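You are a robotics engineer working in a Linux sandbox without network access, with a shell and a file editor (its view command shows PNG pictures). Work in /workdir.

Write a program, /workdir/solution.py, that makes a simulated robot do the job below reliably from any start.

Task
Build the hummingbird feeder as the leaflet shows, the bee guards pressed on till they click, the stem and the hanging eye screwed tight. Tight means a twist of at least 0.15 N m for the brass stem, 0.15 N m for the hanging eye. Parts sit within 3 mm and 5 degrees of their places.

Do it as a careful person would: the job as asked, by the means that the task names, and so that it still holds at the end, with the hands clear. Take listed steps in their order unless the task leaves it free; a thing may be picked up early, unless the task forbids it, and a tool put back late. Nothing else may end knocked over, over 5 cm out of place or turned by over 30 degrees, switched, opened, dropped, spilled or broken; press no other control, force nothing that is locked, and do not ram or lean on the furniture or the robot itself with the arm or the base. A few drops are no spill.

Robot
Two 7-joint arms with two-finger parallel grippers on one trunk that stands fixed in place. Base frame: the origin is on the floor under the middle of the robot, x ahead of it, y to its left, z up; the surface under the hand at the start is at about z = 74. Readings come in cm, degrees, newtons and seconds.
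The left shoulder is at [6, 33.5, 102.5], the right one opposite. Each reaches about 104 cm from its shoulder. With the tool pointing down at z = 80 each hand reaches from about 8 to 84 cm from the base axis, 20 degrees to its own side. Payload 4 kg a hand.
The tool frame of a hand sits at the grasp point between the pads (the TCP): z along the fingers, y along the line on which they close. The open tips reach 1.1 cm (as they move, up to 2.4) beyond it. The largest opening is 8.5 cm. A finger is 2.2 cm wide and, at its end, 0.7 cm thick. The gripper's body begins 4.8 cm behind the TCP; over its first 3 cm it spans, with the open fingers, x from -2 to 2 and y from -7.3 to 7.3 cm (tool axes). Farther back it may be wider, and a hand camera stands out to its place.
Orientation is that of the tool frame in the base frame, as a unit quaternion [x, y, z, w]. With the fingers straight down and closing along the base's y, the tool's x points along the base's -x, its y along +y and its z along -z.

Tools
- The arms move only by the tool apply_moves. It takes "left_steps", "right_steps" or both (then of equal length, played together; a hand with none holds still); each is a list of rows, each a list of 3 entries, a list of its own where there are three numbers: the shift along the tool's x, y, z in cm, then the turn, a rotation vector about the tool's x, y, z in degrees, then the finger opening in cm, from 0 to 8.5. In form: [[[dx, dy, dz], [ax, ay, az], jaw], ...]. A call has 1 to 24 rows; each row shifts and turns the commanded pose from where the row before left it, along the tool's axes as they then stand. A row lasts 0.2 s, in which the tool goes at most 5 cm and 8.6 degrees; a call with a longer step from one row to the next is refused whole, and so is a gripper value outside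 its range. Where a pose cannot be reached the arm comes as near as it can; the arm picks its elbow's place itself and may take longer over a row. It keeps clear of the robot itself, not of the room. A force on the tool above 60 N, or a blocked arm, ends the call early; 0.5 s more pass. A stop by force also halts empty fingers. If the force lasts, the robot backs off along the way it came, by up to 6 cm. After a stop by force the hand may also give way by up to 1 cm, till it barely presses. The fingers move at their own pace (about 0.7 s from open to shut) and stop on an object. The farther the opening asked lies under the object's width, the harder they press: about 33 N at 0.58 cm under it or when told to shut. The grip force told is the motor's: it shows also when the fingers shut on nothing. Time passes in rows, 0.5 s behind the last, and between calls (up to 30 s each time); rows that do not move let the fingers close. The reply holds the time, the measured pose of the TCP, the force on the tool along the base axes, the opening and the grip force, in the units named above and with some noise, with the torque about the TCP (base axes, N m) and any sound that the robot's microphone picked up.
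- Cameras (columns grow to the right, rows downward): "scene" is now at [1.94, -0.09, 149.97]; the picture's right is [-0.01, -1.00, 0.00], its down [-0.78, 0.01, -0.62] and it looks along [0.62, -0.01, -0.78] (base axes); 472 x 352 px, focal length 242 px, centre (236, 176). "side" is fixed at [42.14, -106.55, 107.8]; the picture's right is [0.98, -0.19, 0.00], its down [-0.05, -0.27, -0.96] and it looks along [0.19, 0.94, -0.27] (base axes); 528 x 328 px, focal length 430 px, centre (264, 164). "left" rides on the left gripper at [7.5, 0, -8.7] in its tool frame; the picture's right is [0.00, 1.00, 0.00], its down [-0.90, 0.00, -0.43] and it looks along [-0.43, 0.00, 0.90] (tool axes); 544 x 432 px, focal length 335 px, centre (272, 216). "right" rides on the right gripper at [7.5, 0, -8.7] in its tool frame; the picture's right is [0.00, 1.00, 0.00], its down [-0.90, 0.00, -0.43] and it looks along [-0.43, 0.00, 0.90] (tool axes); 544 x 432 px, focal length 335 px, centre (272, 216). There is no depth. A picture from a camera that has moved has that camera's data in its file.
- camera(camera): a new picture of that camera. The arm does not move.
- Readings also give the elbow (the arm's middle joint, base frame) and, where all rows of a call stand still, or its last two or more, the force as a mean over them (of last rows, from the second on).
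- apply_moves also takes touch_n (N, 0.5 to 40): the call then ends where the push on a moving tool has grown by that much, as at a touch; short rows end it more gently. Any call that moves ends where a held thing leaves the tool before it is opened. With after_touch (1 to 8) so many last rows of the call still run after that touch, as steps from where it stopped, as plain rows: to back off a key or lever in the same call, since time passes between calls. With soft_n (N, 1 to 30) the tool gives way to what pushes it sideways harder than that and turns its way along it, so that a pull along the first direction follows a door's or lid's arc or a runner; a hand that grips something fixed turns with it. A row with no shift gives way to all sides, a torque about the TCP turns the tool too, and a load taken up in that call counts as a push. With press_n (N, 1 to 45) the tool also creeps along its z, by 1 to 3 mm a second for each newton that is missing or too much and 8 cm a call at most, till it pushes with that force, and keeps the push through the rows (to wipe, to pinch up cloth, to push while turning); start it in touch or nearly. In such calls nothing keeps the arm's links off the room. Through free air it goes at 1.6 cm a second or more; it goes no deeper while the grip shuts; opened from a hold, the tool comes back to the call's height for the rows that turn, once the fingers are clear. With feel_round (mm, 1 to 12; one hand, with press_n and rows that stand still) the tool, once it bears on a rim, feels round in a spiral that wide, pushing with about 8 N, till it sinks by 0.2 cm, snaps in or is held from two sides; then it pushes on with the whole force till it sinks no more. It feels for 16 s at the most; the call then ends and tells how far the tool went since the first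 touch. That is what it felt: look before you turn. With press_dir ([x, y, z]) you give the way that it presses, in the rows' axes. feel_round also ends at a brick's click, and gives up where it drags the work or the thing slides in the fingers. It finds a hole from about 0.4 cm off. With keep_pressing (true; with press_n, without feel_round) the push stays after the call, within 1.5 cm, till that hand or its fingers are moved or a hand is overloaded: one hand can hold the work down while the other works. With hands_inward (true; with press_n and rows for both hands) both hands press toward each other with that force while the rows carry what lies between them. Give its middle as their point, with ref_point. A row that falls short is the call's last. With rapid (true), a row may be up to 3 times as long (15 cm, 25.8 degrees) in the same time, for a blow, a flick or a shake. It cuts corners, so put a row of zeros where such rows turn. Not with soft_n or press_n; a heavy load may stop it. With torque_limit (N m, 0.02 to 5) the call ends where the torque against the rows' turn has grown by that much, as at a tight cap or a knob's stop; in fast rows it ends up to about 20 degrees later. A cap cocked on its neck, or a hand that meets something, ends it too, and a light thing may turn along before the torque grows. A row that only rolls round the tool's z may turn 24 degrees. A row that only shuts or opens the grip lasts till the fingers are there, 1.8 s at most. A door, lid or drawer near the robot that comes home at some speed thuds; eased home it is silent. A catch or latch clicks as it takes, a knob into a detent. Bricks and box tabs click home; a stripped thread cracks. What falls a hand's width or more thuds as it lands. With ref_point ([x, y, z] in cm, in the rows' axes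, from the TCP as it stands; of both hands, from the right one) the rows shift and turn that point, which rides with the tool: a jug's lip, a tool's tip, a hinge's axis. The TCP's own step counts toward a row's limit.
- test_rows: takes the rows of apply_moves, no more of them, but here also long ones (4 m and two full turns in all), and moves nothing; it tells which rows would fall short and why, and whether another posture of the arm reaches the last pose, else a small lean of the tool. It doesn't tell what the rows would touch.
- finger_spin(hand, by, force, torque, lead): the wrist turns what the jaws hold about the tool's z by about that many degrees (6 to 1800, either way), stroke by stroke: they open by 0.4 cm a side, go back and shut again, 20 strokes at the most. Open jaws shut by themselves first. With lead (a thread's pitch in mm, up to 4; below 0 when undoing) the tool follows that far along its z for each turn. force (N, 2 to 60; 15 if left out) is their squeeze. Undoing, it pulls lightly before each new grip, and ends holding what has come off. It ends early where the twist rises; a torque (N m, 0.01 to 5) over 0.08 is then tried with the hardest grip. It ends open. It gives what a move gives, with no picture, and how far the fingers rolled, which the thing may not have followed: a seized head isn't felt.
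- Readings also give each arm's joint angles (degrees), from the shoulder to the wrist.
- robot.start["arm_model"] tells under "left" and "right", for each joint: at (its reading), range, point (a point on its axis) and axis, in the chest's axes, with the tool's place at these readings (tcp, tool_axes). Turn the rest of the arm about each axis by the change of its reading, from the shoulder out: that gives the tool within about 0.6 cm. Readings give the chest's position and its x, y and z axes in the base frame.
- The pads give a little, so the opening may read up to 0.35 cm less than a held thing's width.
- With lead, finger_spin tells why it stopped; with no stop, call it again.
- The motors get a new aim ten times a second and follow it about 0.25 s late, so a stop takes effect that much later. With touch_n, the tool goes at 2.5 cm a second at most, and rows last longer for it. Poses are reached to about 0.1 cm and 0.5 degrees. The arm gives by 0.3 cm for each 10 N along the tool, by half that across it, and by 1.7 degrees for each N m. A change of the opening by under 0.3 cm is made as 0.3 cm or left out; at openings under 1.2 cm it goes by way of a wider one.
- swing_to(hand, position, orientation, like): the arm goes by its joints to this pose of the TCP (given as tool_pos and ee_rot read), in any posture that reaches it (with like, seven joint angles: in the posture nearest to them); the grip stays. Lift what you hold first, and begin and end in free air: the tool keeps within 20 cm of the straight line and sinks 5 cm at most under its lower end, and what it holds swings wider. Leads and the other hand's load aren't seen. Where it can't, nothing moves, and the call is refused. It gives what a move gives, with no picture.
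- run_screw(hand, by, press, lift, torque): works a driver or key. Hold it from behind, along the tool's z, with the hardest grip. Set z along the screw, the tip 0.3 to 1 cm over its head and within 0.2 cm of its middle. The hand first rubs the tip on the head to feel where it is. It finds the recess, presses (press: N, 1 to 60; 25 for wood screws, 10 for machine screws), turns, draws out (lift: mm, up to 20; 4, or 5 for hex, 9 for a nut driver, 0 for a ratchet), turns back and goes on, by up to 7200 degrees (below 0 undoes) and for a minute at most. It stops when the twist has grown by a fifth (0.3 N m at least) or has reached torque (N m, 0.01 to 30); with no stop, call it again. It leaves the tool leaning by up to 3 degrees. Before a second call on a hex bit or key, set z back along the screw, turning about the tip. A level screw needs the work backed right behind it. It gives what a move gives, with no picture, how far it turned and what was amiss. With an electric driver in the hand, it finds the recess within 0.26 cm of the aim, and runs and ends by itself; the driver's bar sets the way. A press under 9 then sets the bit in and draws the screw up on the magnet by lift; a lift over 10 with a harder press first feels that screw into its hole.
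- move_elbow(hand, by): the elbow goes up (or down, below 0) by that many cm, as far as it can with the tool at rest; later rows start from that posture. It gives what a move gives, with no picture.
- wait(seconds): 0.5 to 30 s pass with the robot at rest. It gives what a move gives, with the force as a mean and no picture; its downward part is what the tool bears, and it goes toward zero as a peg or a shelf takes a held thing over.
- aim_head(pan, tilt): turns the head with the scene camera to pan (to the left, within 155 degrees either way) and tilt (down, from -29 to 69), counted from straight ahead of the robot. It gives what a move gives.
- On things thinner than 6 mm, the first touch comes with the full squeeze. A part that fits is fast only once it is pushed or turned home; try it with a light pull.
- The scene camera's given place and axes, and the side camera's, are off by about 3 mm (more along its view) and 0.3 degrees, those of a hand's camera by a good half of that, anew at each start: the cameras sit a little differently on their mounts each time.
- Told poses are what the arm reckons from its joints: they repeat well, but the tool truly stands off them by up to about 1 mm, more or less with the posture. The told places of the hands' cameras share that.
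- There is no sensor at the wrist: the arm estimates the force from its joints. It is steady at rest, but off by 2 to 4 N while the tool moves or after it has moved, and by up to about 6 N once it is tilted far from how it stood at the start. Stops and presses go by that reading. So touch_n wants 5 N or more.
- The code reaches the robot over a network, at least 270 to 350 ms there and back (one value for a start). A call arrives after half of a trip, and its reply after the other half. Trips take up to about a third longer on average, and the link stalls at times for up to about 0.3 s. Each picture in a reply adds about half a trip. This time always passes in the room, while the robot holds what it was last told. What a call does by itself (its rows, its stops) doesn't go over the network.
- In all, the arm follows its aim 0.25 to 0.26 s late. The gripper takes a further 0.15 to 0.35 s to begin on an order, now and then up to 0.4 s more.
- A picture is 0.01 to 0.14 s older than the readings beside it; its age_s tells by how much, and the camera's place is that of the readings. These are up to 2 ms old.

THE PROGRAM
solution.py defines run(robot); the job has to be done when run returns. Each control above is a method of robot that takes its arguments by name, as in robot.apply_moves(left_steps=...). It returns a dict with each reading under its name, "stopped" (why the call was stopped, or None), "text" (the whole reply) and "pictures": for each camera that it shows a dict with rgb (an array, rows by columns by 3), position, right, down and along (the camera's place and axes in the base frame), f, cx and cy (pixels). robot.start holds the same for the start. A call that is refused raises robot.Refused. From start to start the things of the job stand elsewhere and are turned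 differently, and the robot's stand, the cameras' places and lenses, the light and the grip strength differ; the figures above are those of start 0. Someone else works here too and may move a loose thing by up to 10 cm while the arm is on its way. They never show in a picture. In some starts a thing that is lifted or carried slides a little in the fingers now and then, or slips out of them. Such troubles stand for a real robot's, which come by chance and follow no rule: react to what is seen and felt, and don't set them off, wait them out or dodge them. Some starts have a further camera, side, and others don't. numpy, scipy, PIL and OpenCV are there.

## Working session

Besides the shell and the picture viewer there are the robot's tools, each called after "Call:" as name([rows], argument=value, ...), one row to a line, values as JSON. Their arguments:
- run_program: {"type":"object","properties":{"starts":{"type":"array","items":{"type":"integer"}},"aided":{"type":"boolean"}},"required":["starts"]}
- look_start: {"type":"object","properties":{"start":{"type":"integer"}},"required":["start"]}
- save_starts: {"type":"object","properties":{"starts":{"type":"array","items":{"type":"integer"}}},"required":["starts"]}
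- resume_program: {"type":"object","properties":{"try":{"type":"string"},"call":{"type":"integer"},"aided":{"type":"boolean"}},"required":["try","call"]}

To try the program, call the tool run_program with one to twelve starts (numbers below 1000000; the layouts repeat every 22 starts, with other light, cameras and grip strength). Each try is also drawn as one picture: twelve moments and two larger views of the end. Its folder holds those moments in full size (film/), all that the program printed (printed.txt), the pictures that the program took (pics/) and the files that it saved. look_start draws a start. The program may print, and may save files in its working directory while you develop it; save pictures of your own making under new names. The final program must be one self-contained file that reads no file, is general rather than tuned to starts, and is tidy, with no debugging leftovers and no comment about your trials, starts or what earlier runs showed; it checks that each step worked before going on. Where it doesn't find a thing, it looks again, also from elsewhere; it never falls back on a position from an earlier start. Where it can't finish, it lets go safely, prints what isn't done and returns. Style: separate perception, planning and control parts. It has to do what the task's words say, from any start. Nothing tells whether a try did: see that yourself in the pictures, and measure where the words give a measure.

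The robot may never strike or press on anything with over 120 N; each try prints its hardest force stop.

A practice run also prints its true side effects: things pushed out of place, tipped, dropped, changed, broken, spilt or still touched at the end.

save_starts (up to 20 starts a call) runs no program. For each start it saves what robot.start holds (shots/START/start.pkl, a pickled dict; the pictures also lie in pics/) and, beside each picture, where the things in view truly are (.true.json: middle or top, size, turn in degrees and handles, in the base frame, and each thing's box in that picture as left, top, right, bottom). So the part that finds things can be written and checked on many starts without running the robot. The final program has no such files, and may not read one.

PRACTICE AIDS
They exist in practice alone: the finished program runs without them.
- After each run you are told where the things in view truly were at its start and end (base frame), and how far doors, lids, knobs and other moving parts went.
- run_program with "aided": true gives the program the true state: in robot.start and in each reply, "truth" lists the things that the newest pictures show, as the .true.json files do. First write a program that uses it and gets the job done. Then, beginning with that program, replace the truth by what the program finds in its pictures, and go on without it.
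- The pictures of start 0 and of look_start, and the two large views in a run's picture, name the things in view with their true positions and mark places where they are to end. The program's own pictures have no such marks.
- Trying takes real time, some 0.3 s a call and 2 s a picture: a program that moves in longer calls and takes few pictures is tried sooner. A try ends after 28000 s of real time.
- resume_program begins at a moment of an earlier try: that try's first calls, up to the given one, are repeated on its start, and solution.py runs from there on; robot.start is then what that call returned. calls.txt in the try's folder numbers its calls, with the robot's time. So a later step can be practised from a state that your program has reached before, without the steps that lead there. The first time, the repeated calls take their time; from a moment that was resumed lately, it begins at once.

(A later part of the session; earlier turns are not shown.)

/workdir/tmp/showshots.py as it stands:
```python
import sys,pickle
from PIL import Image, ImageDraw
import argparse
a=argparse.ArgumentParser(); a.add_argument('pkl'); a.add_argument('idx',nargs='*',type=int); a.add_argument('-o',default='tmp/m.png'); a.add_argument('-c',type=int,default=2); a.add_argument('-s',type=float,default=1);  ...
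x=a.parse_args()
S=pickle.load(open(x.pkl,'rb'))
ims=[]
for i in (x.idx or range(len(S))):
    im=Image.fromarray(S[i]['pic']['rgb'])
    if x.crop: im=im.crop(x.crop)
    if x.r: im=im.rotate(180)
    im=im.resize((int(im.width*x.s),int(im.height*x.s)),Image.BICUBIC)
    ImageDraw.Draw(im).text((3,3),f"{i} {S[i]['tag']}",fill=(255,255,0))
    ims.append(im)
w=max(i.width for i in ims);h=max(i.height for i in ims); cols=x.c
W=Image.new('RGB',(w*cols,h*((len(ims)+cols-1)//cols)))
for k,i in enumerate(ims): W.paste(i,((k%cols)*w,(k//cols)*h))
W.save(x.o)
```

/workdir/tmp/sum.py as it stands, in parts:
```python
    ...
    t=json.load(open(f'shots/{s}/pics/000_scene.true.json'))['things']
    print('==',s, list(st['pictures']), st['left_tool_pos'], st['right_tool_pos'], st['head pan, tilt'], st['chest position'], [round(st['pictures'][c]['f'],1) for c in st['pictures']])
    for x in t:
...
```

View /workdir/tmp/m.png

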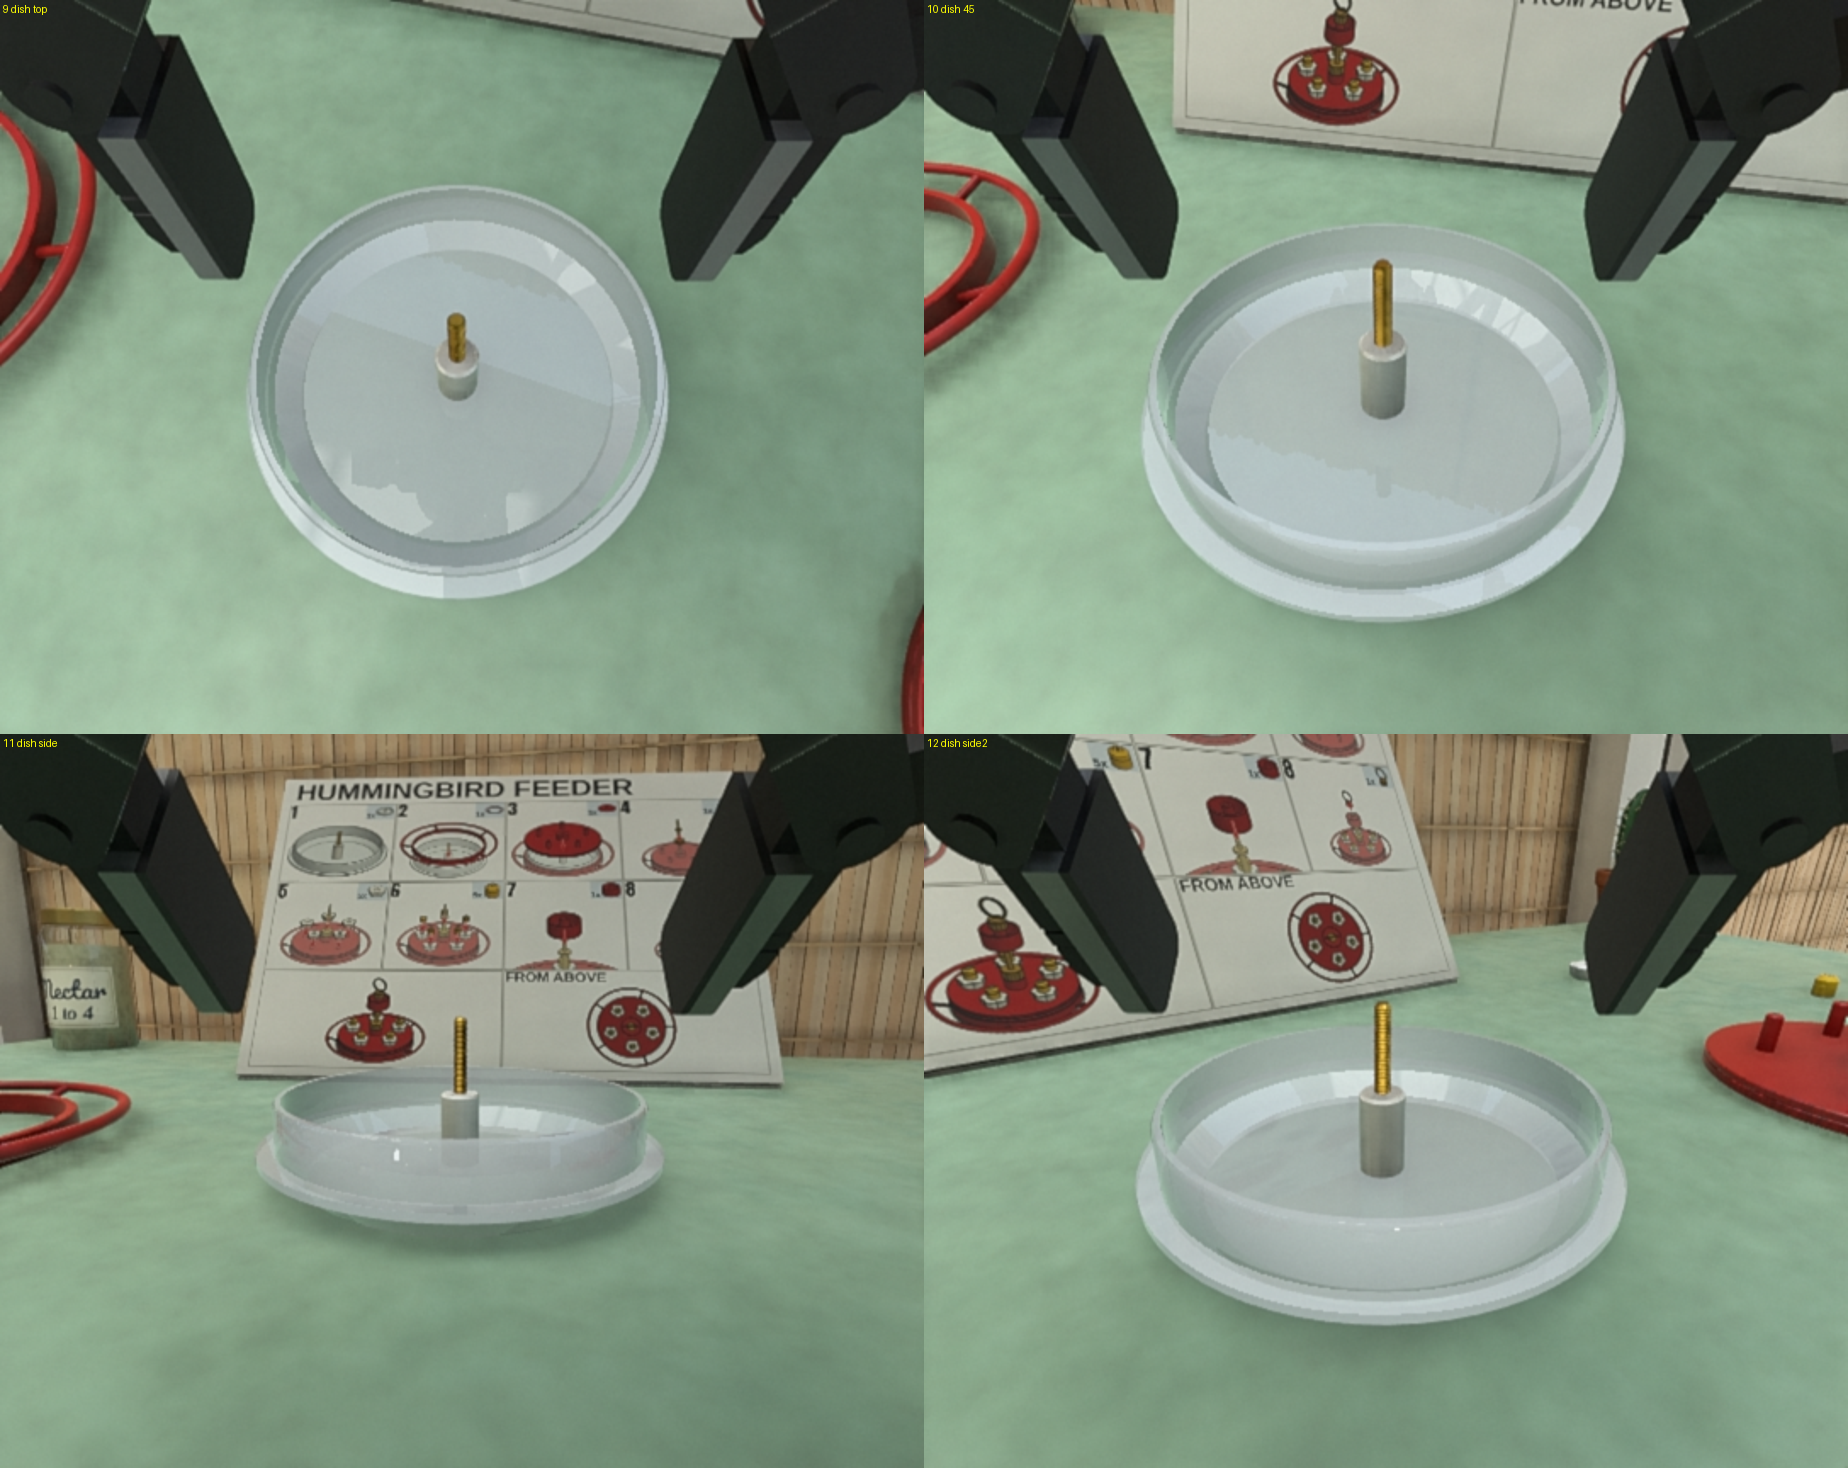

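View /workdir/tmp/m2.png

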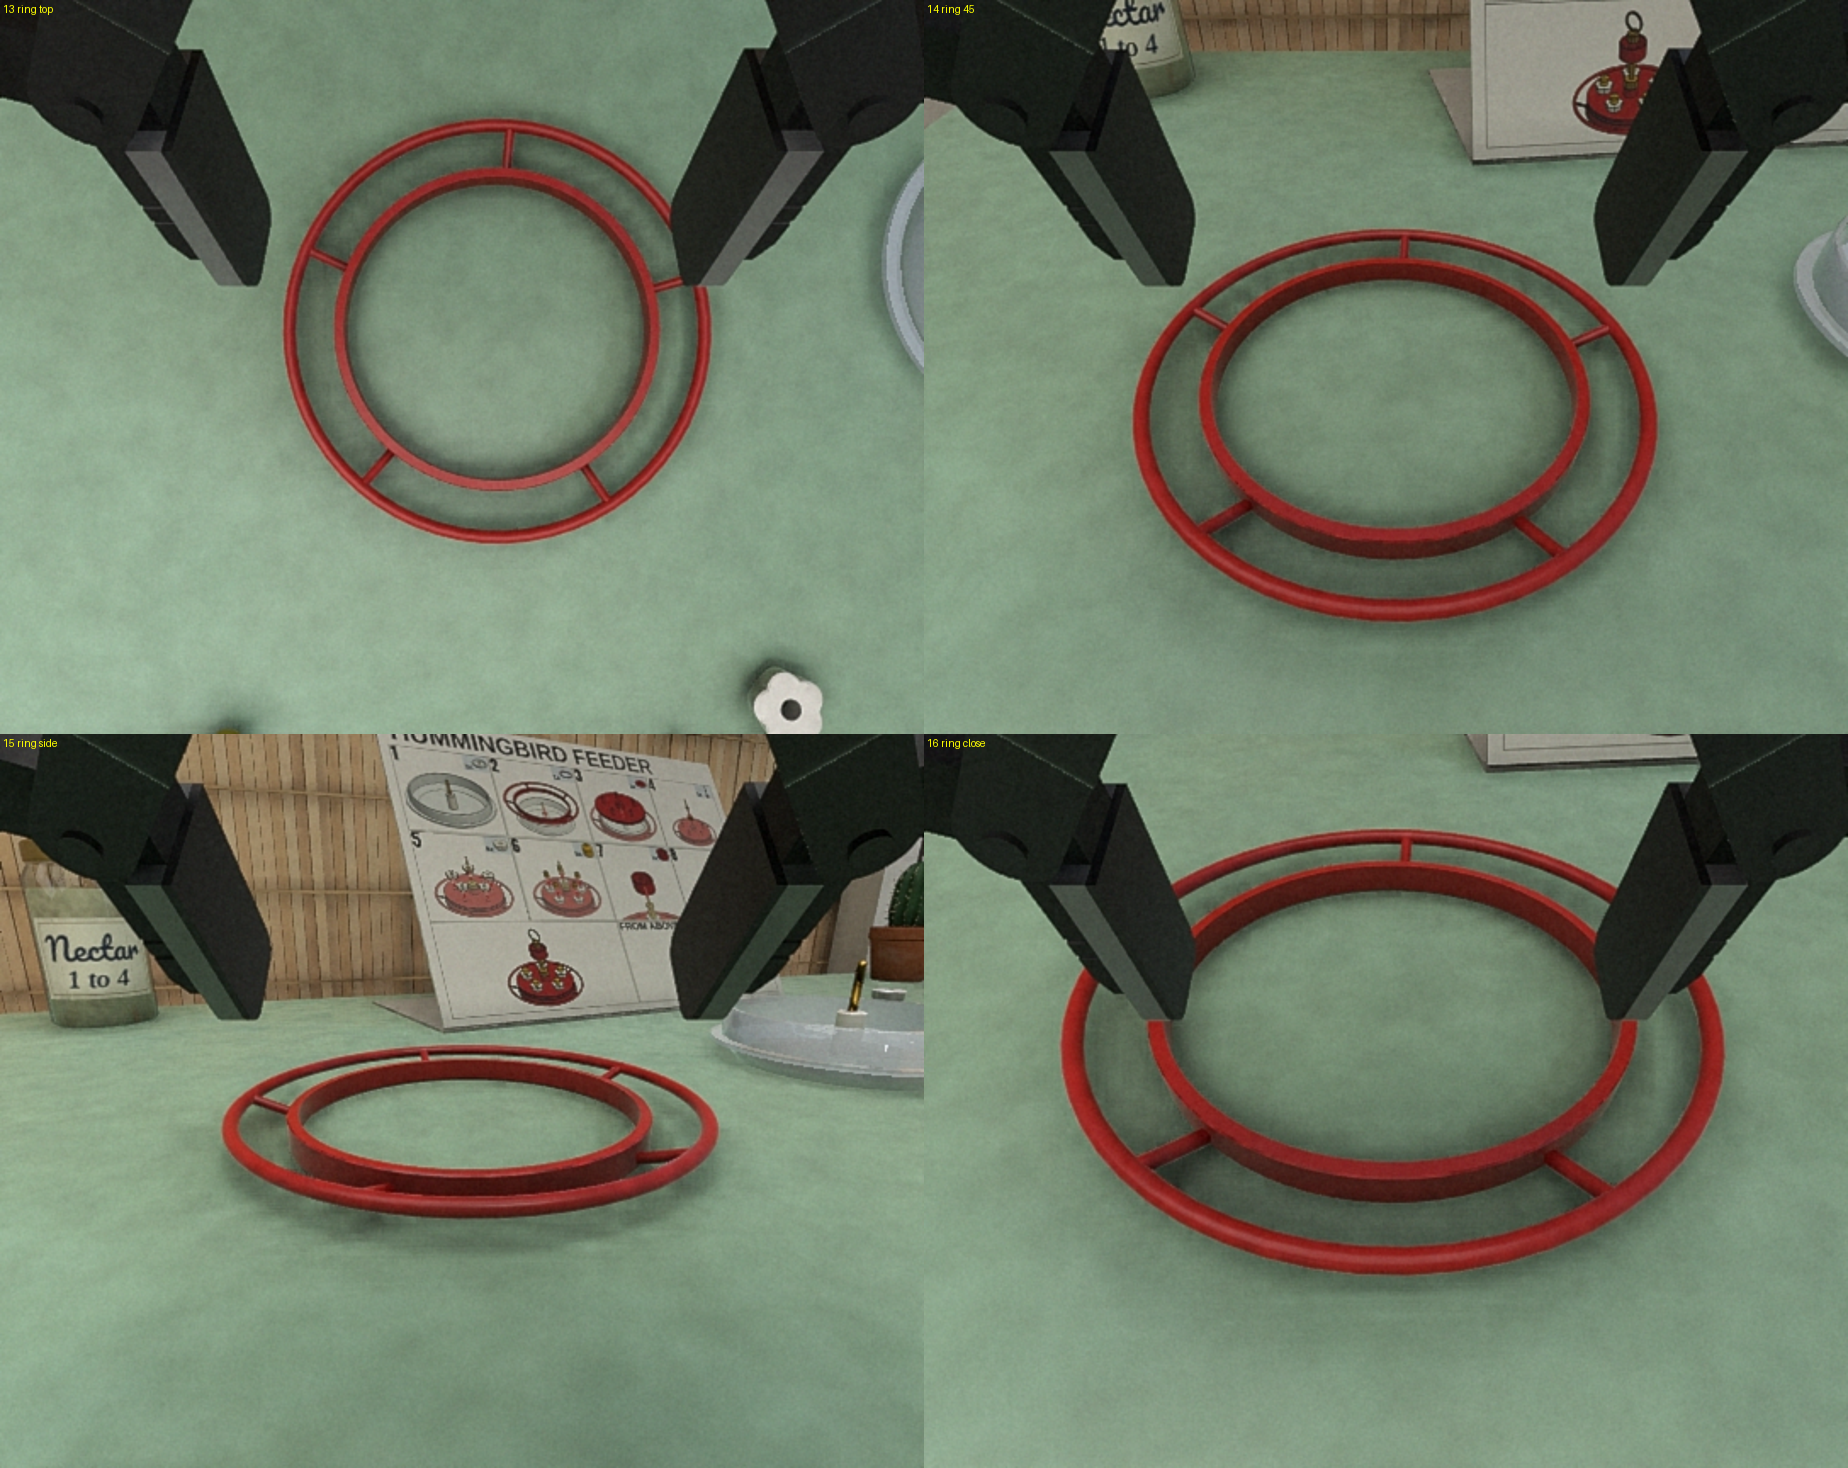

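```bash
cd /workdir; python3 tmp/showshots.py runs/004_start0/shots.pkl 0 1 2 -r -s 1.7 -o tmp/m.png; python3 tmp/showshots.py runs/004_start0/shots.pkl 3 4 5 6 7 8 21 22 23 -r -s 3.2 -c 3 --crop 182 140 362 290 -o tmp/m2.png;  python3 tmp/showshots.py runs/004_start0/shots.pkl 17 18 19 20 24 25 26 -r -s 2.2 -c 3 --crop 132 110 412 330 -o tmp/m3.png
```

```text
(no output)
```

View /workdir/tmp/m.png

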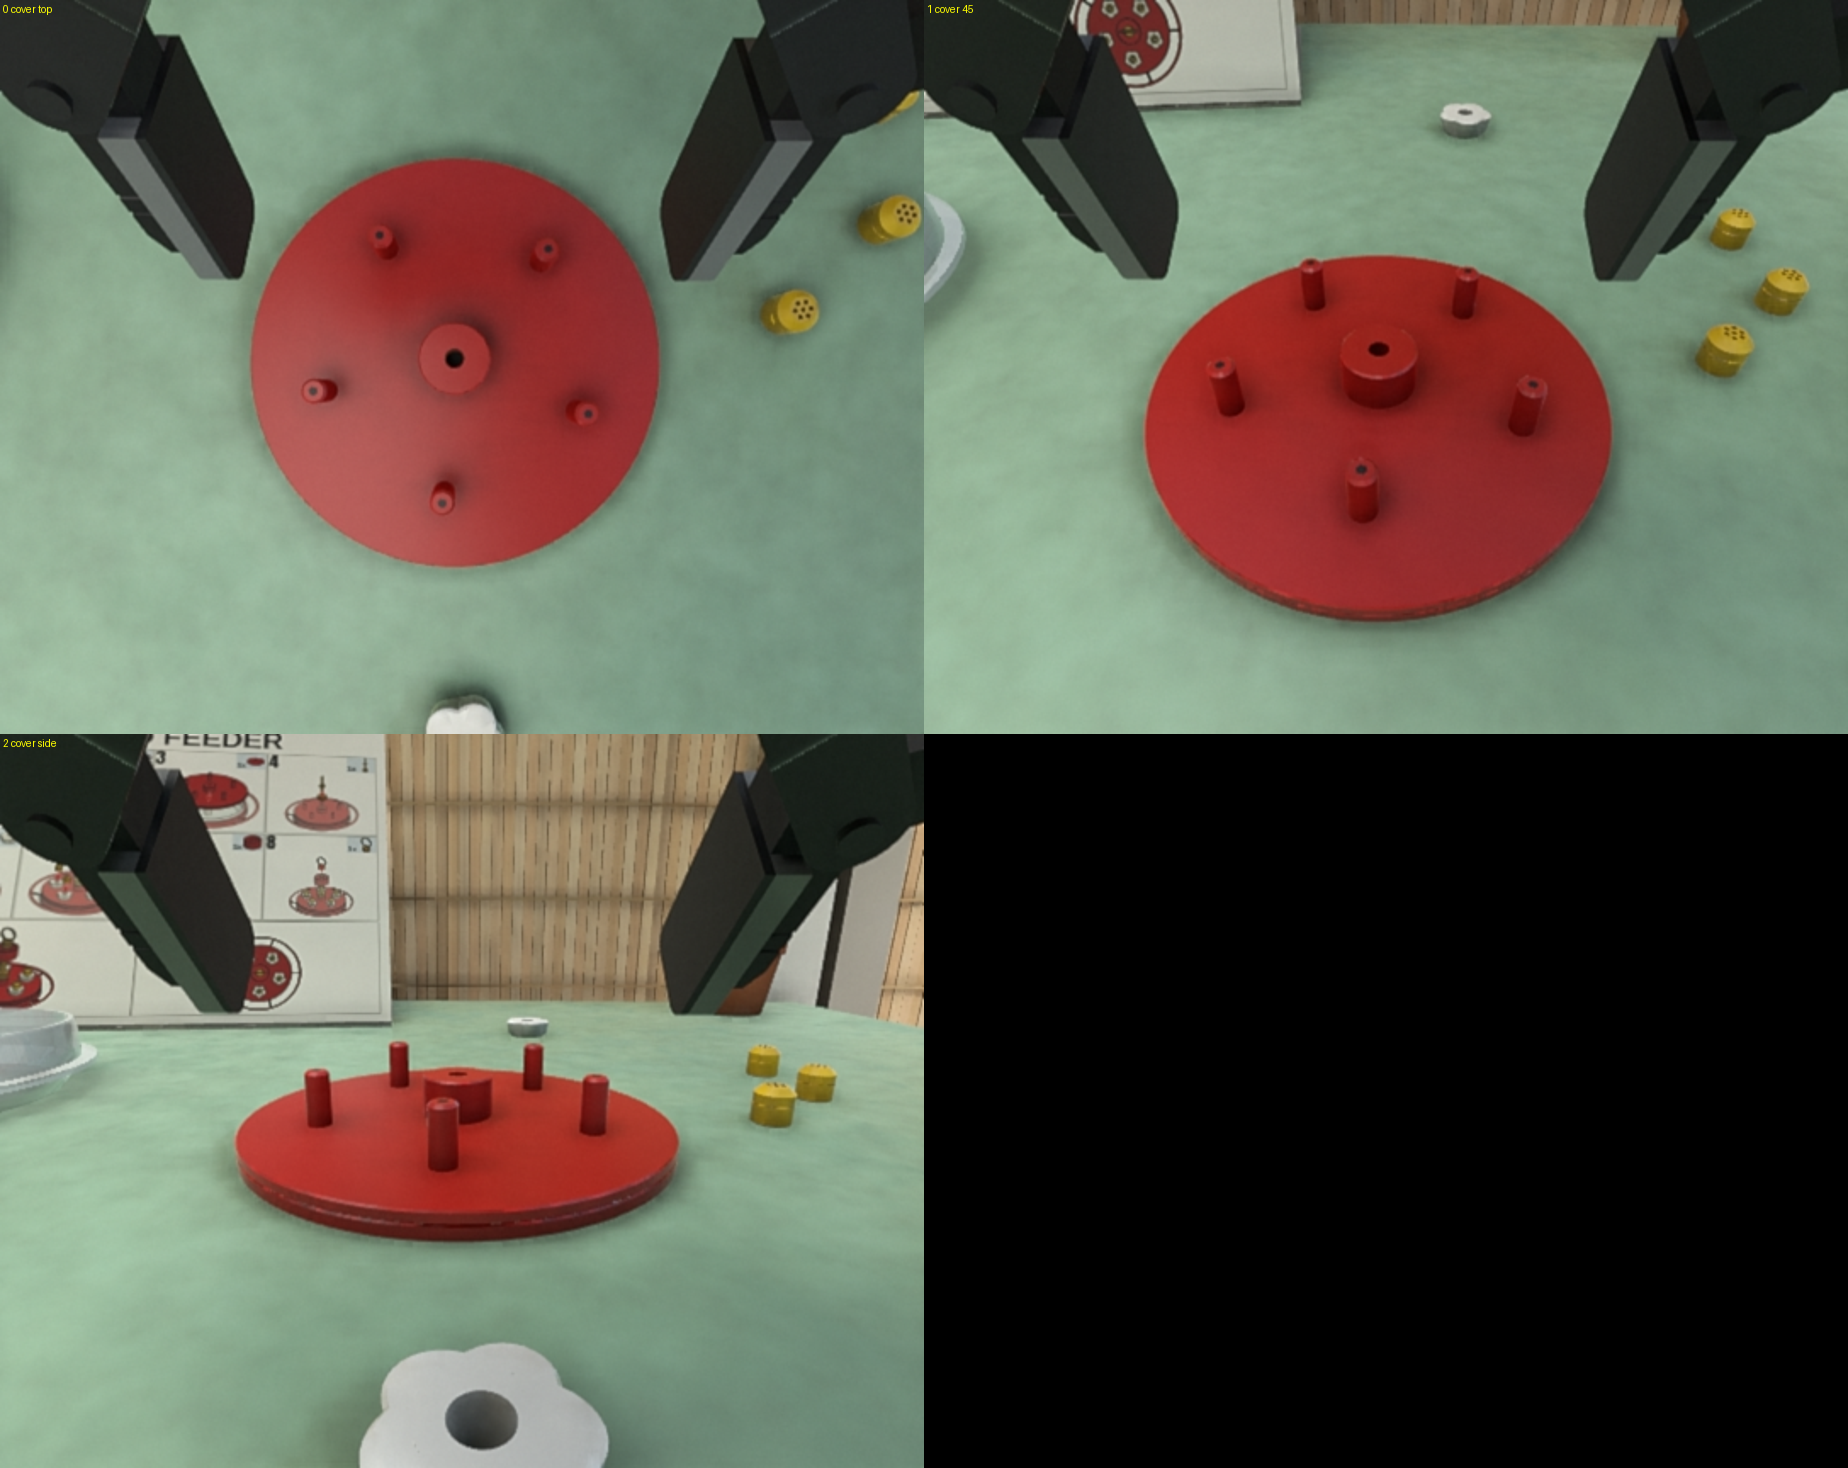

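View /workdir/tmp/m2.png

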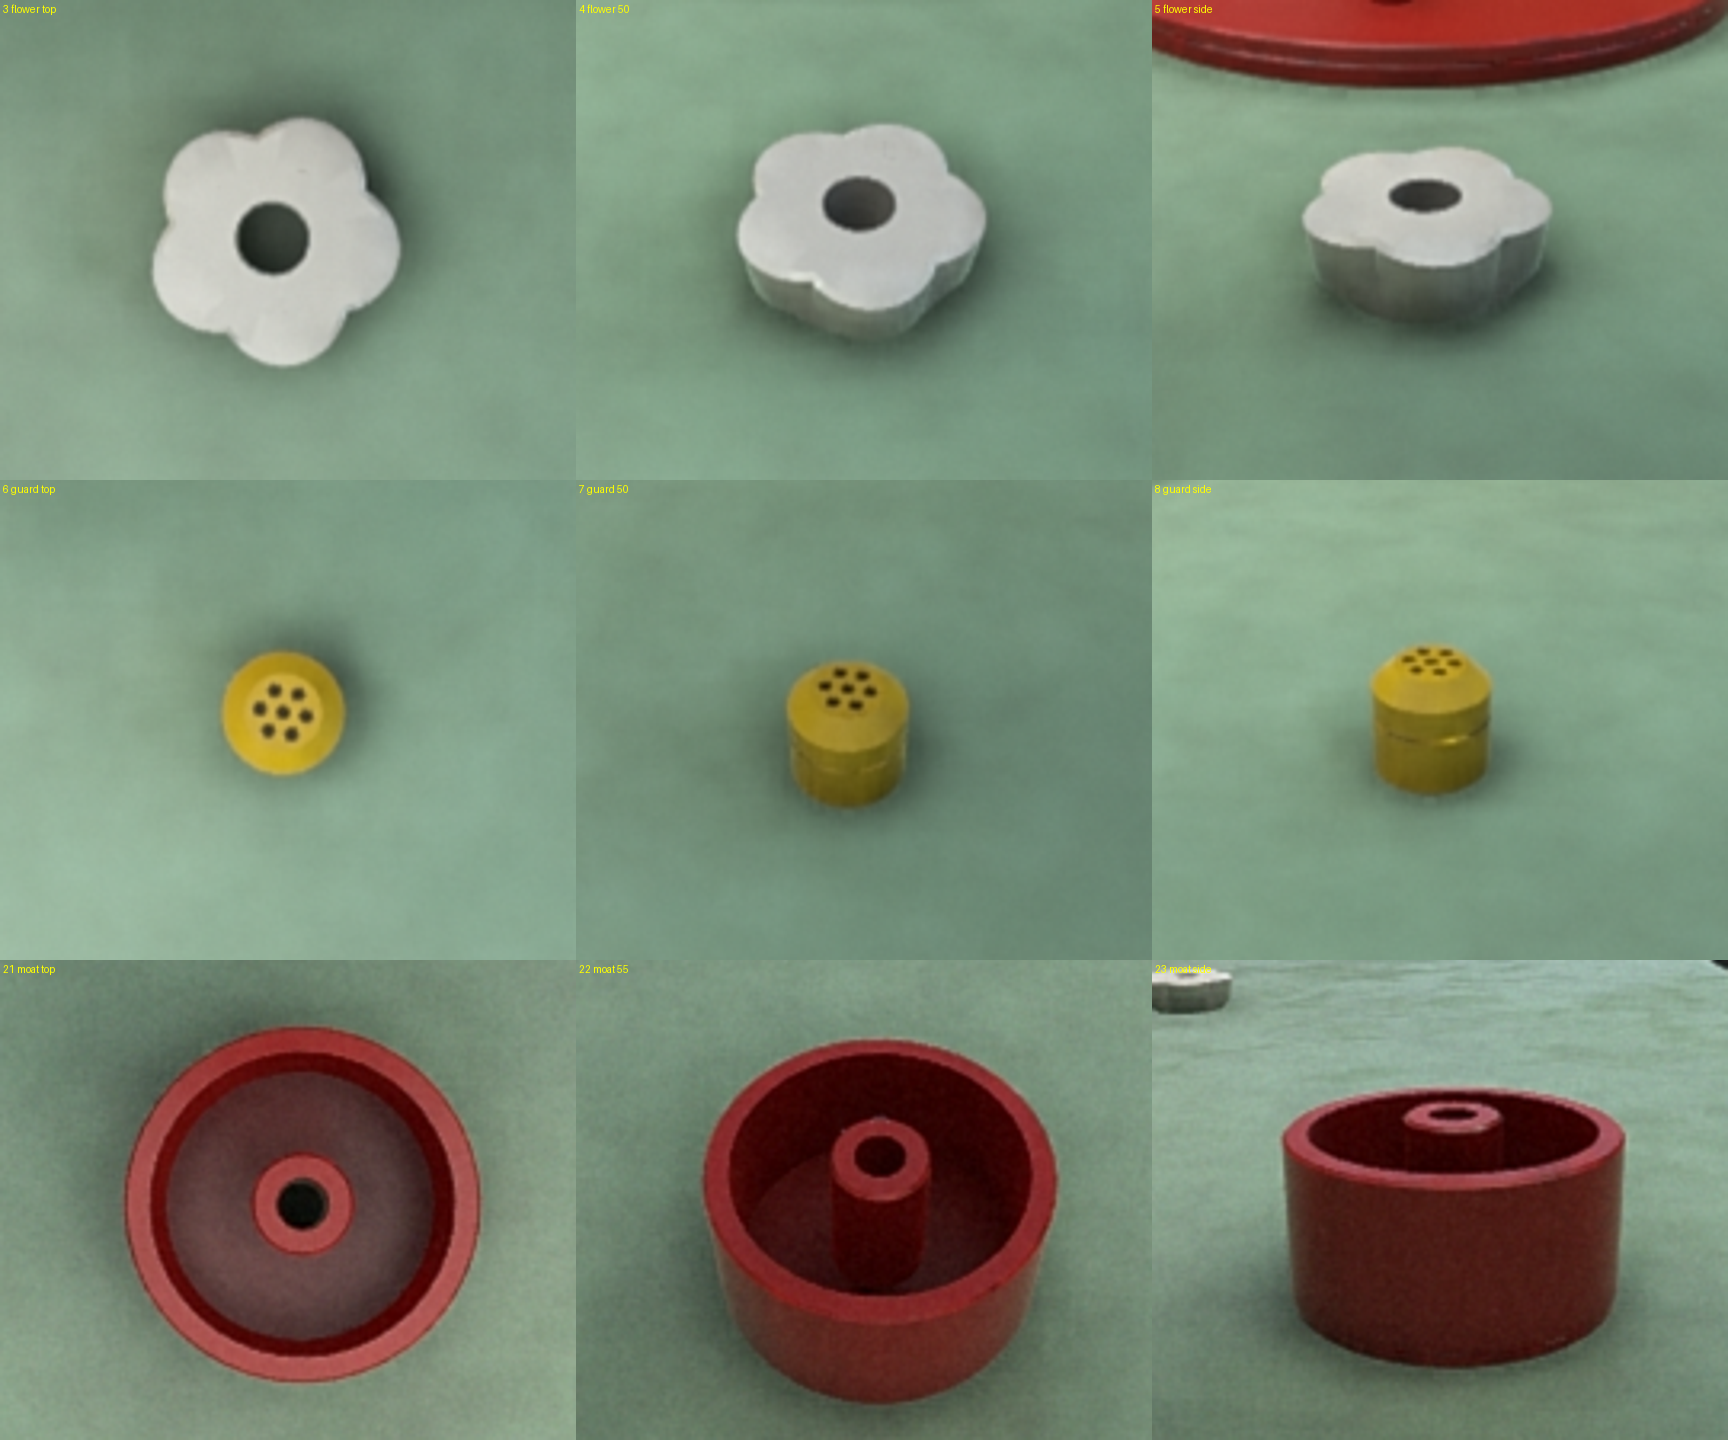

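View /workdir/tmp/m3.png

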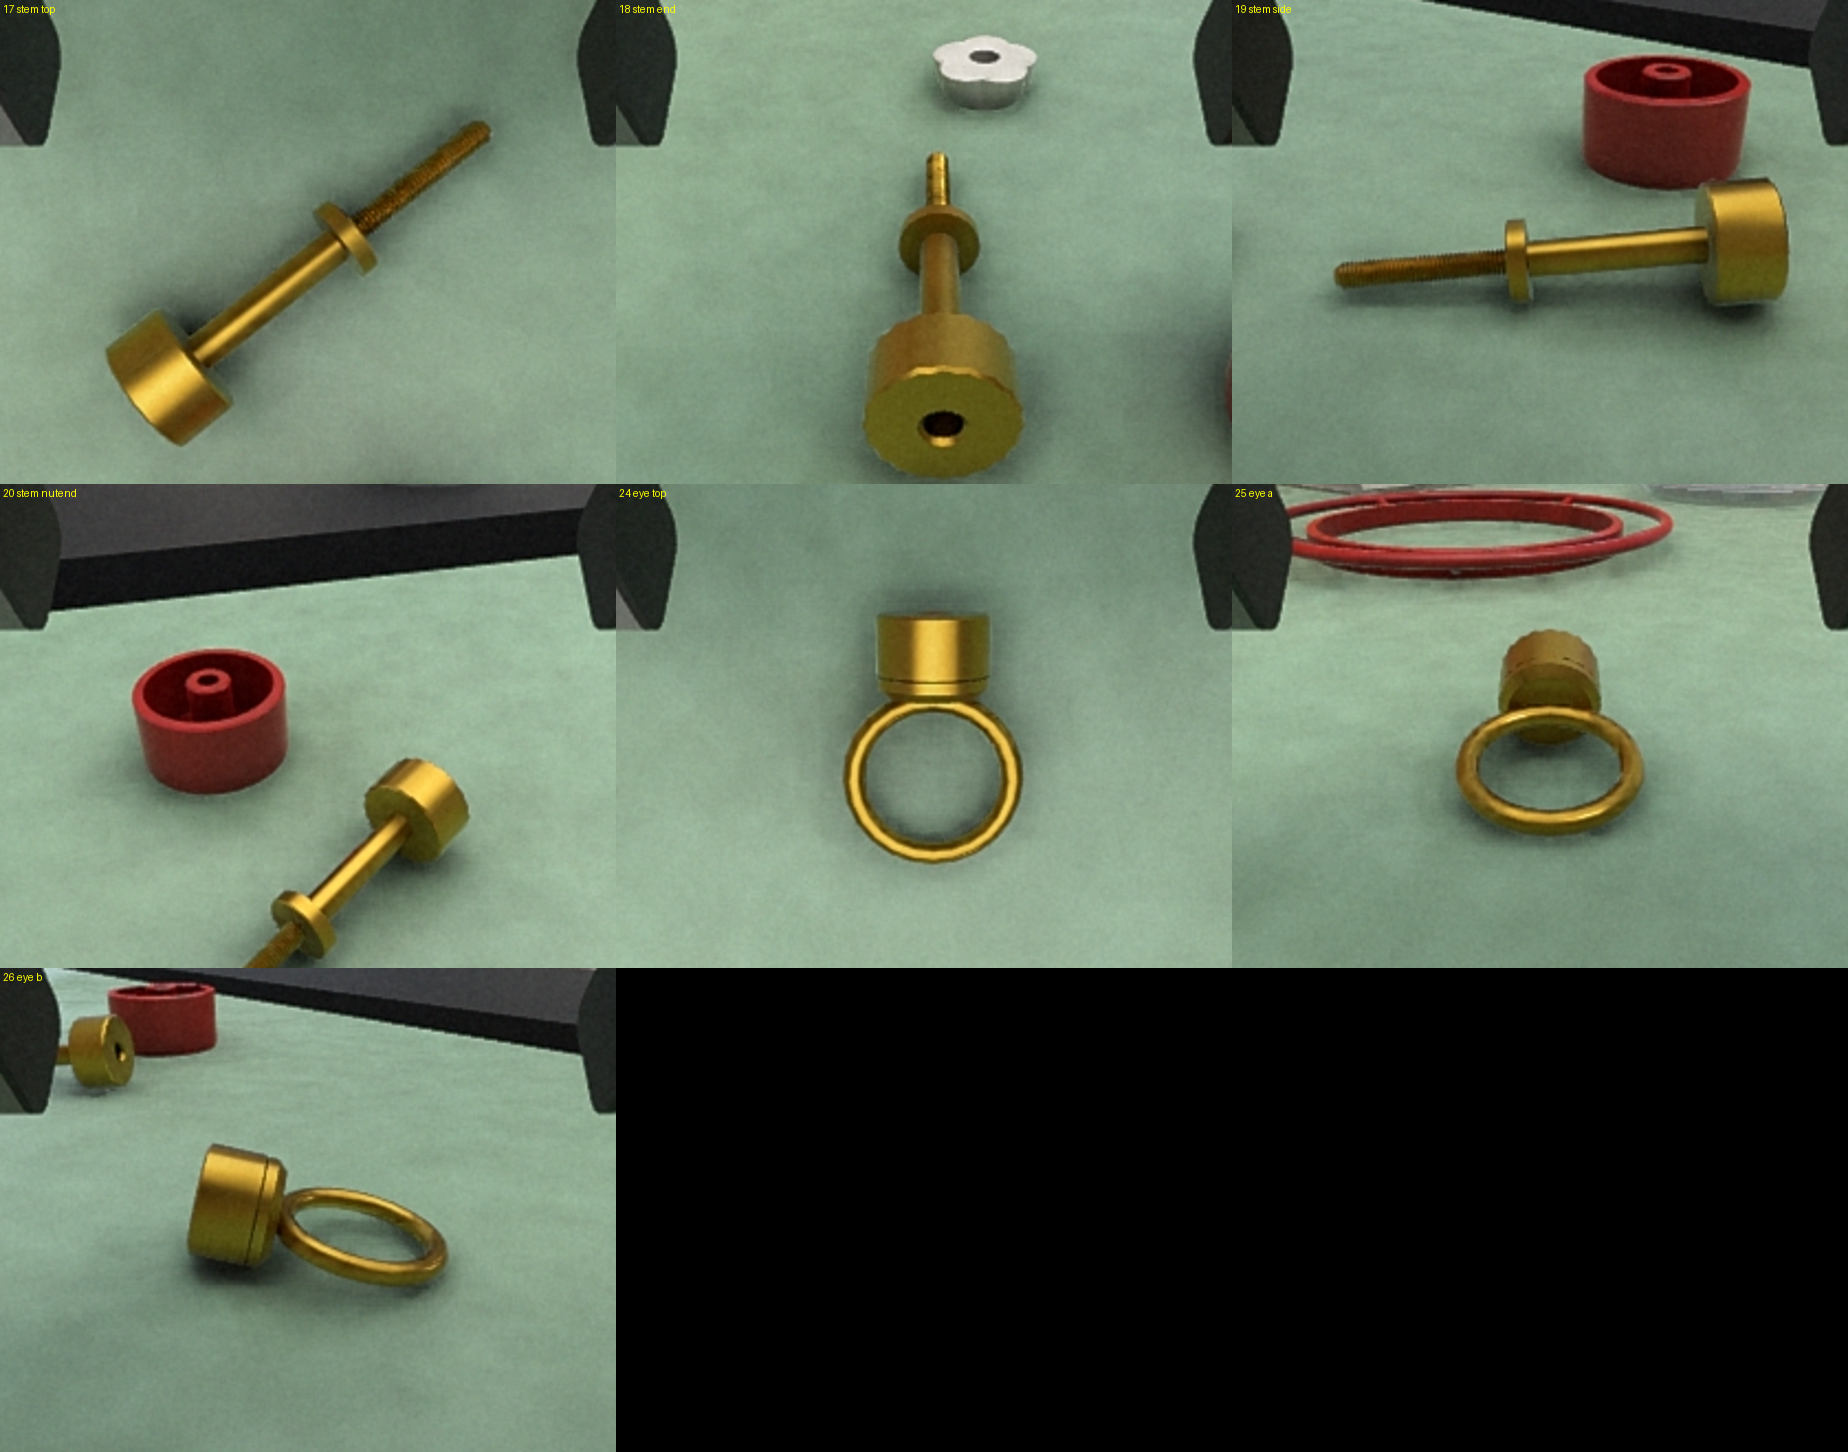

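```bash
cd /workdir; cat > tmp/rect.py <<'E'
import numpy as np, cv2, pickle
def proj(p,X):
    X=np.asarray(X,float)-np.array(p['position']); z=X@p['along']
    return np.stack([p['cx']+p['f']*(X@p['right'])/z, p['cy']+p['f']*(X@p['down'])/z],-1)
def rect(p,o,u,v,ur,vr,ppc,grid=0.5):
    a=np.arange(ur[0],ur[1],1/ppc); b=np.arange(vr[1],vr[0],-1/ppc)
    A,B=np.meshgrid(a,b)
    X=np.array(o)+A[...,None]*np.array(u)+B[...,None]*np.array(v)
    q=proj(p,X).astype(np.float32)-0.5
    im=cv2.remap(np.ascontiguousarray(p['rgb']),q[...,0],q[...,1],cv2.INTER_CUBIC)[...,::-1].copy()
    ov=im.copy()
    for g in np.arange(np.ceil(ur[0]/grid)*grid,ur[1],grid):
        x=int(round((g-ur[0])*ppc)); cv2.line(ov,(x,0),(x,im.shape[0]),(255,0,0),1)
        if abs(g-round(g))<1e-6: cv2.putText(im,f'{g:g}',(x+2,12),0,0.4,(0,0,0),1)
    for g in np.arange(np.ceil(vr[0]/grid)*grid,vr[1],grid):
        y=int(round((vr[1]-g)*ppc)); cv2.line(ov,(0,y),(im.shape[1],y),(255,0,0),1)
        if abs(g-round(g))<1e-6: cv2.putText(im,f'{g:g}',(2,y-2),0,0.4,(0,0,0),1)
    return cv2.addWeighted(im,0.75,ov,0.25,0)
def side(p,c,ur,vr,ppc):
    d=np.array([c[0],c[1],0])-np.array([*p['position'][:2],0]); d/=np.linalg.norm(d)
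    return rect(p,[c[0],c[1],74],np.cross(d,[0,0,1]),[0,0,1],ur,vr,ppc)
def stack(ims,out):
    w=max(i.shape[1] for i in ims)
    cv2.imwrite(out,np.vstack([np.pad(i,((0,4),(0,w-i.shape[1]),(0,0))) for i in ims]))
E
cat > tmp/r1.py <<'E'
from rect import *
S=pickle.load(open('runs/004_start0/shots.pkl','rb'))
P=lambda i:S[i]['pic']
stack([side(P(11),[68.1,-3.5],(-9,9),(-1,7),90), side(P(2),[63.2,-29.7],(-9,9),(-1,4),90)],'tmp/m.png')
a=np.radians(-52); u=np.array([np.cos(a),np.sin(a),0]); v=np.cross([0,0,1],u)
t=np.radians(5); u3=u*np.cos(t)-np.array([0,0,np.sin(t)])
a=np.radians(-132-90); ue=np.array([np.cos(a),np.sin(a),0]); ve=np.cross([0,0,1],ue); t=np.radians(13); ue3=ue*np.cos(t)-np.array([0,0,np.sin(t)])
stack([rect(P(17),[42.9,18.3,74.95],u3,v,(-5.5,5.5),(-2,2),120), rect(P(24),[43.8,37.4,74.8],ue3,ve,(-4,4),(-2.5,2.5),120)],'tmp/m2.png')
E
PYTHONPATH=tmp python3 tmp/r1.py
```

```text
Traceback (most recent call last):
  File "/workdir/tmp/r1.py", line 1, in <module>
    from rect import *
  File "/workdir/tmp/rect.py", line 1, in <module>
    import numpy as np, cv2, pickle
ModuleNotFoundError: No module named 'cv2'
```

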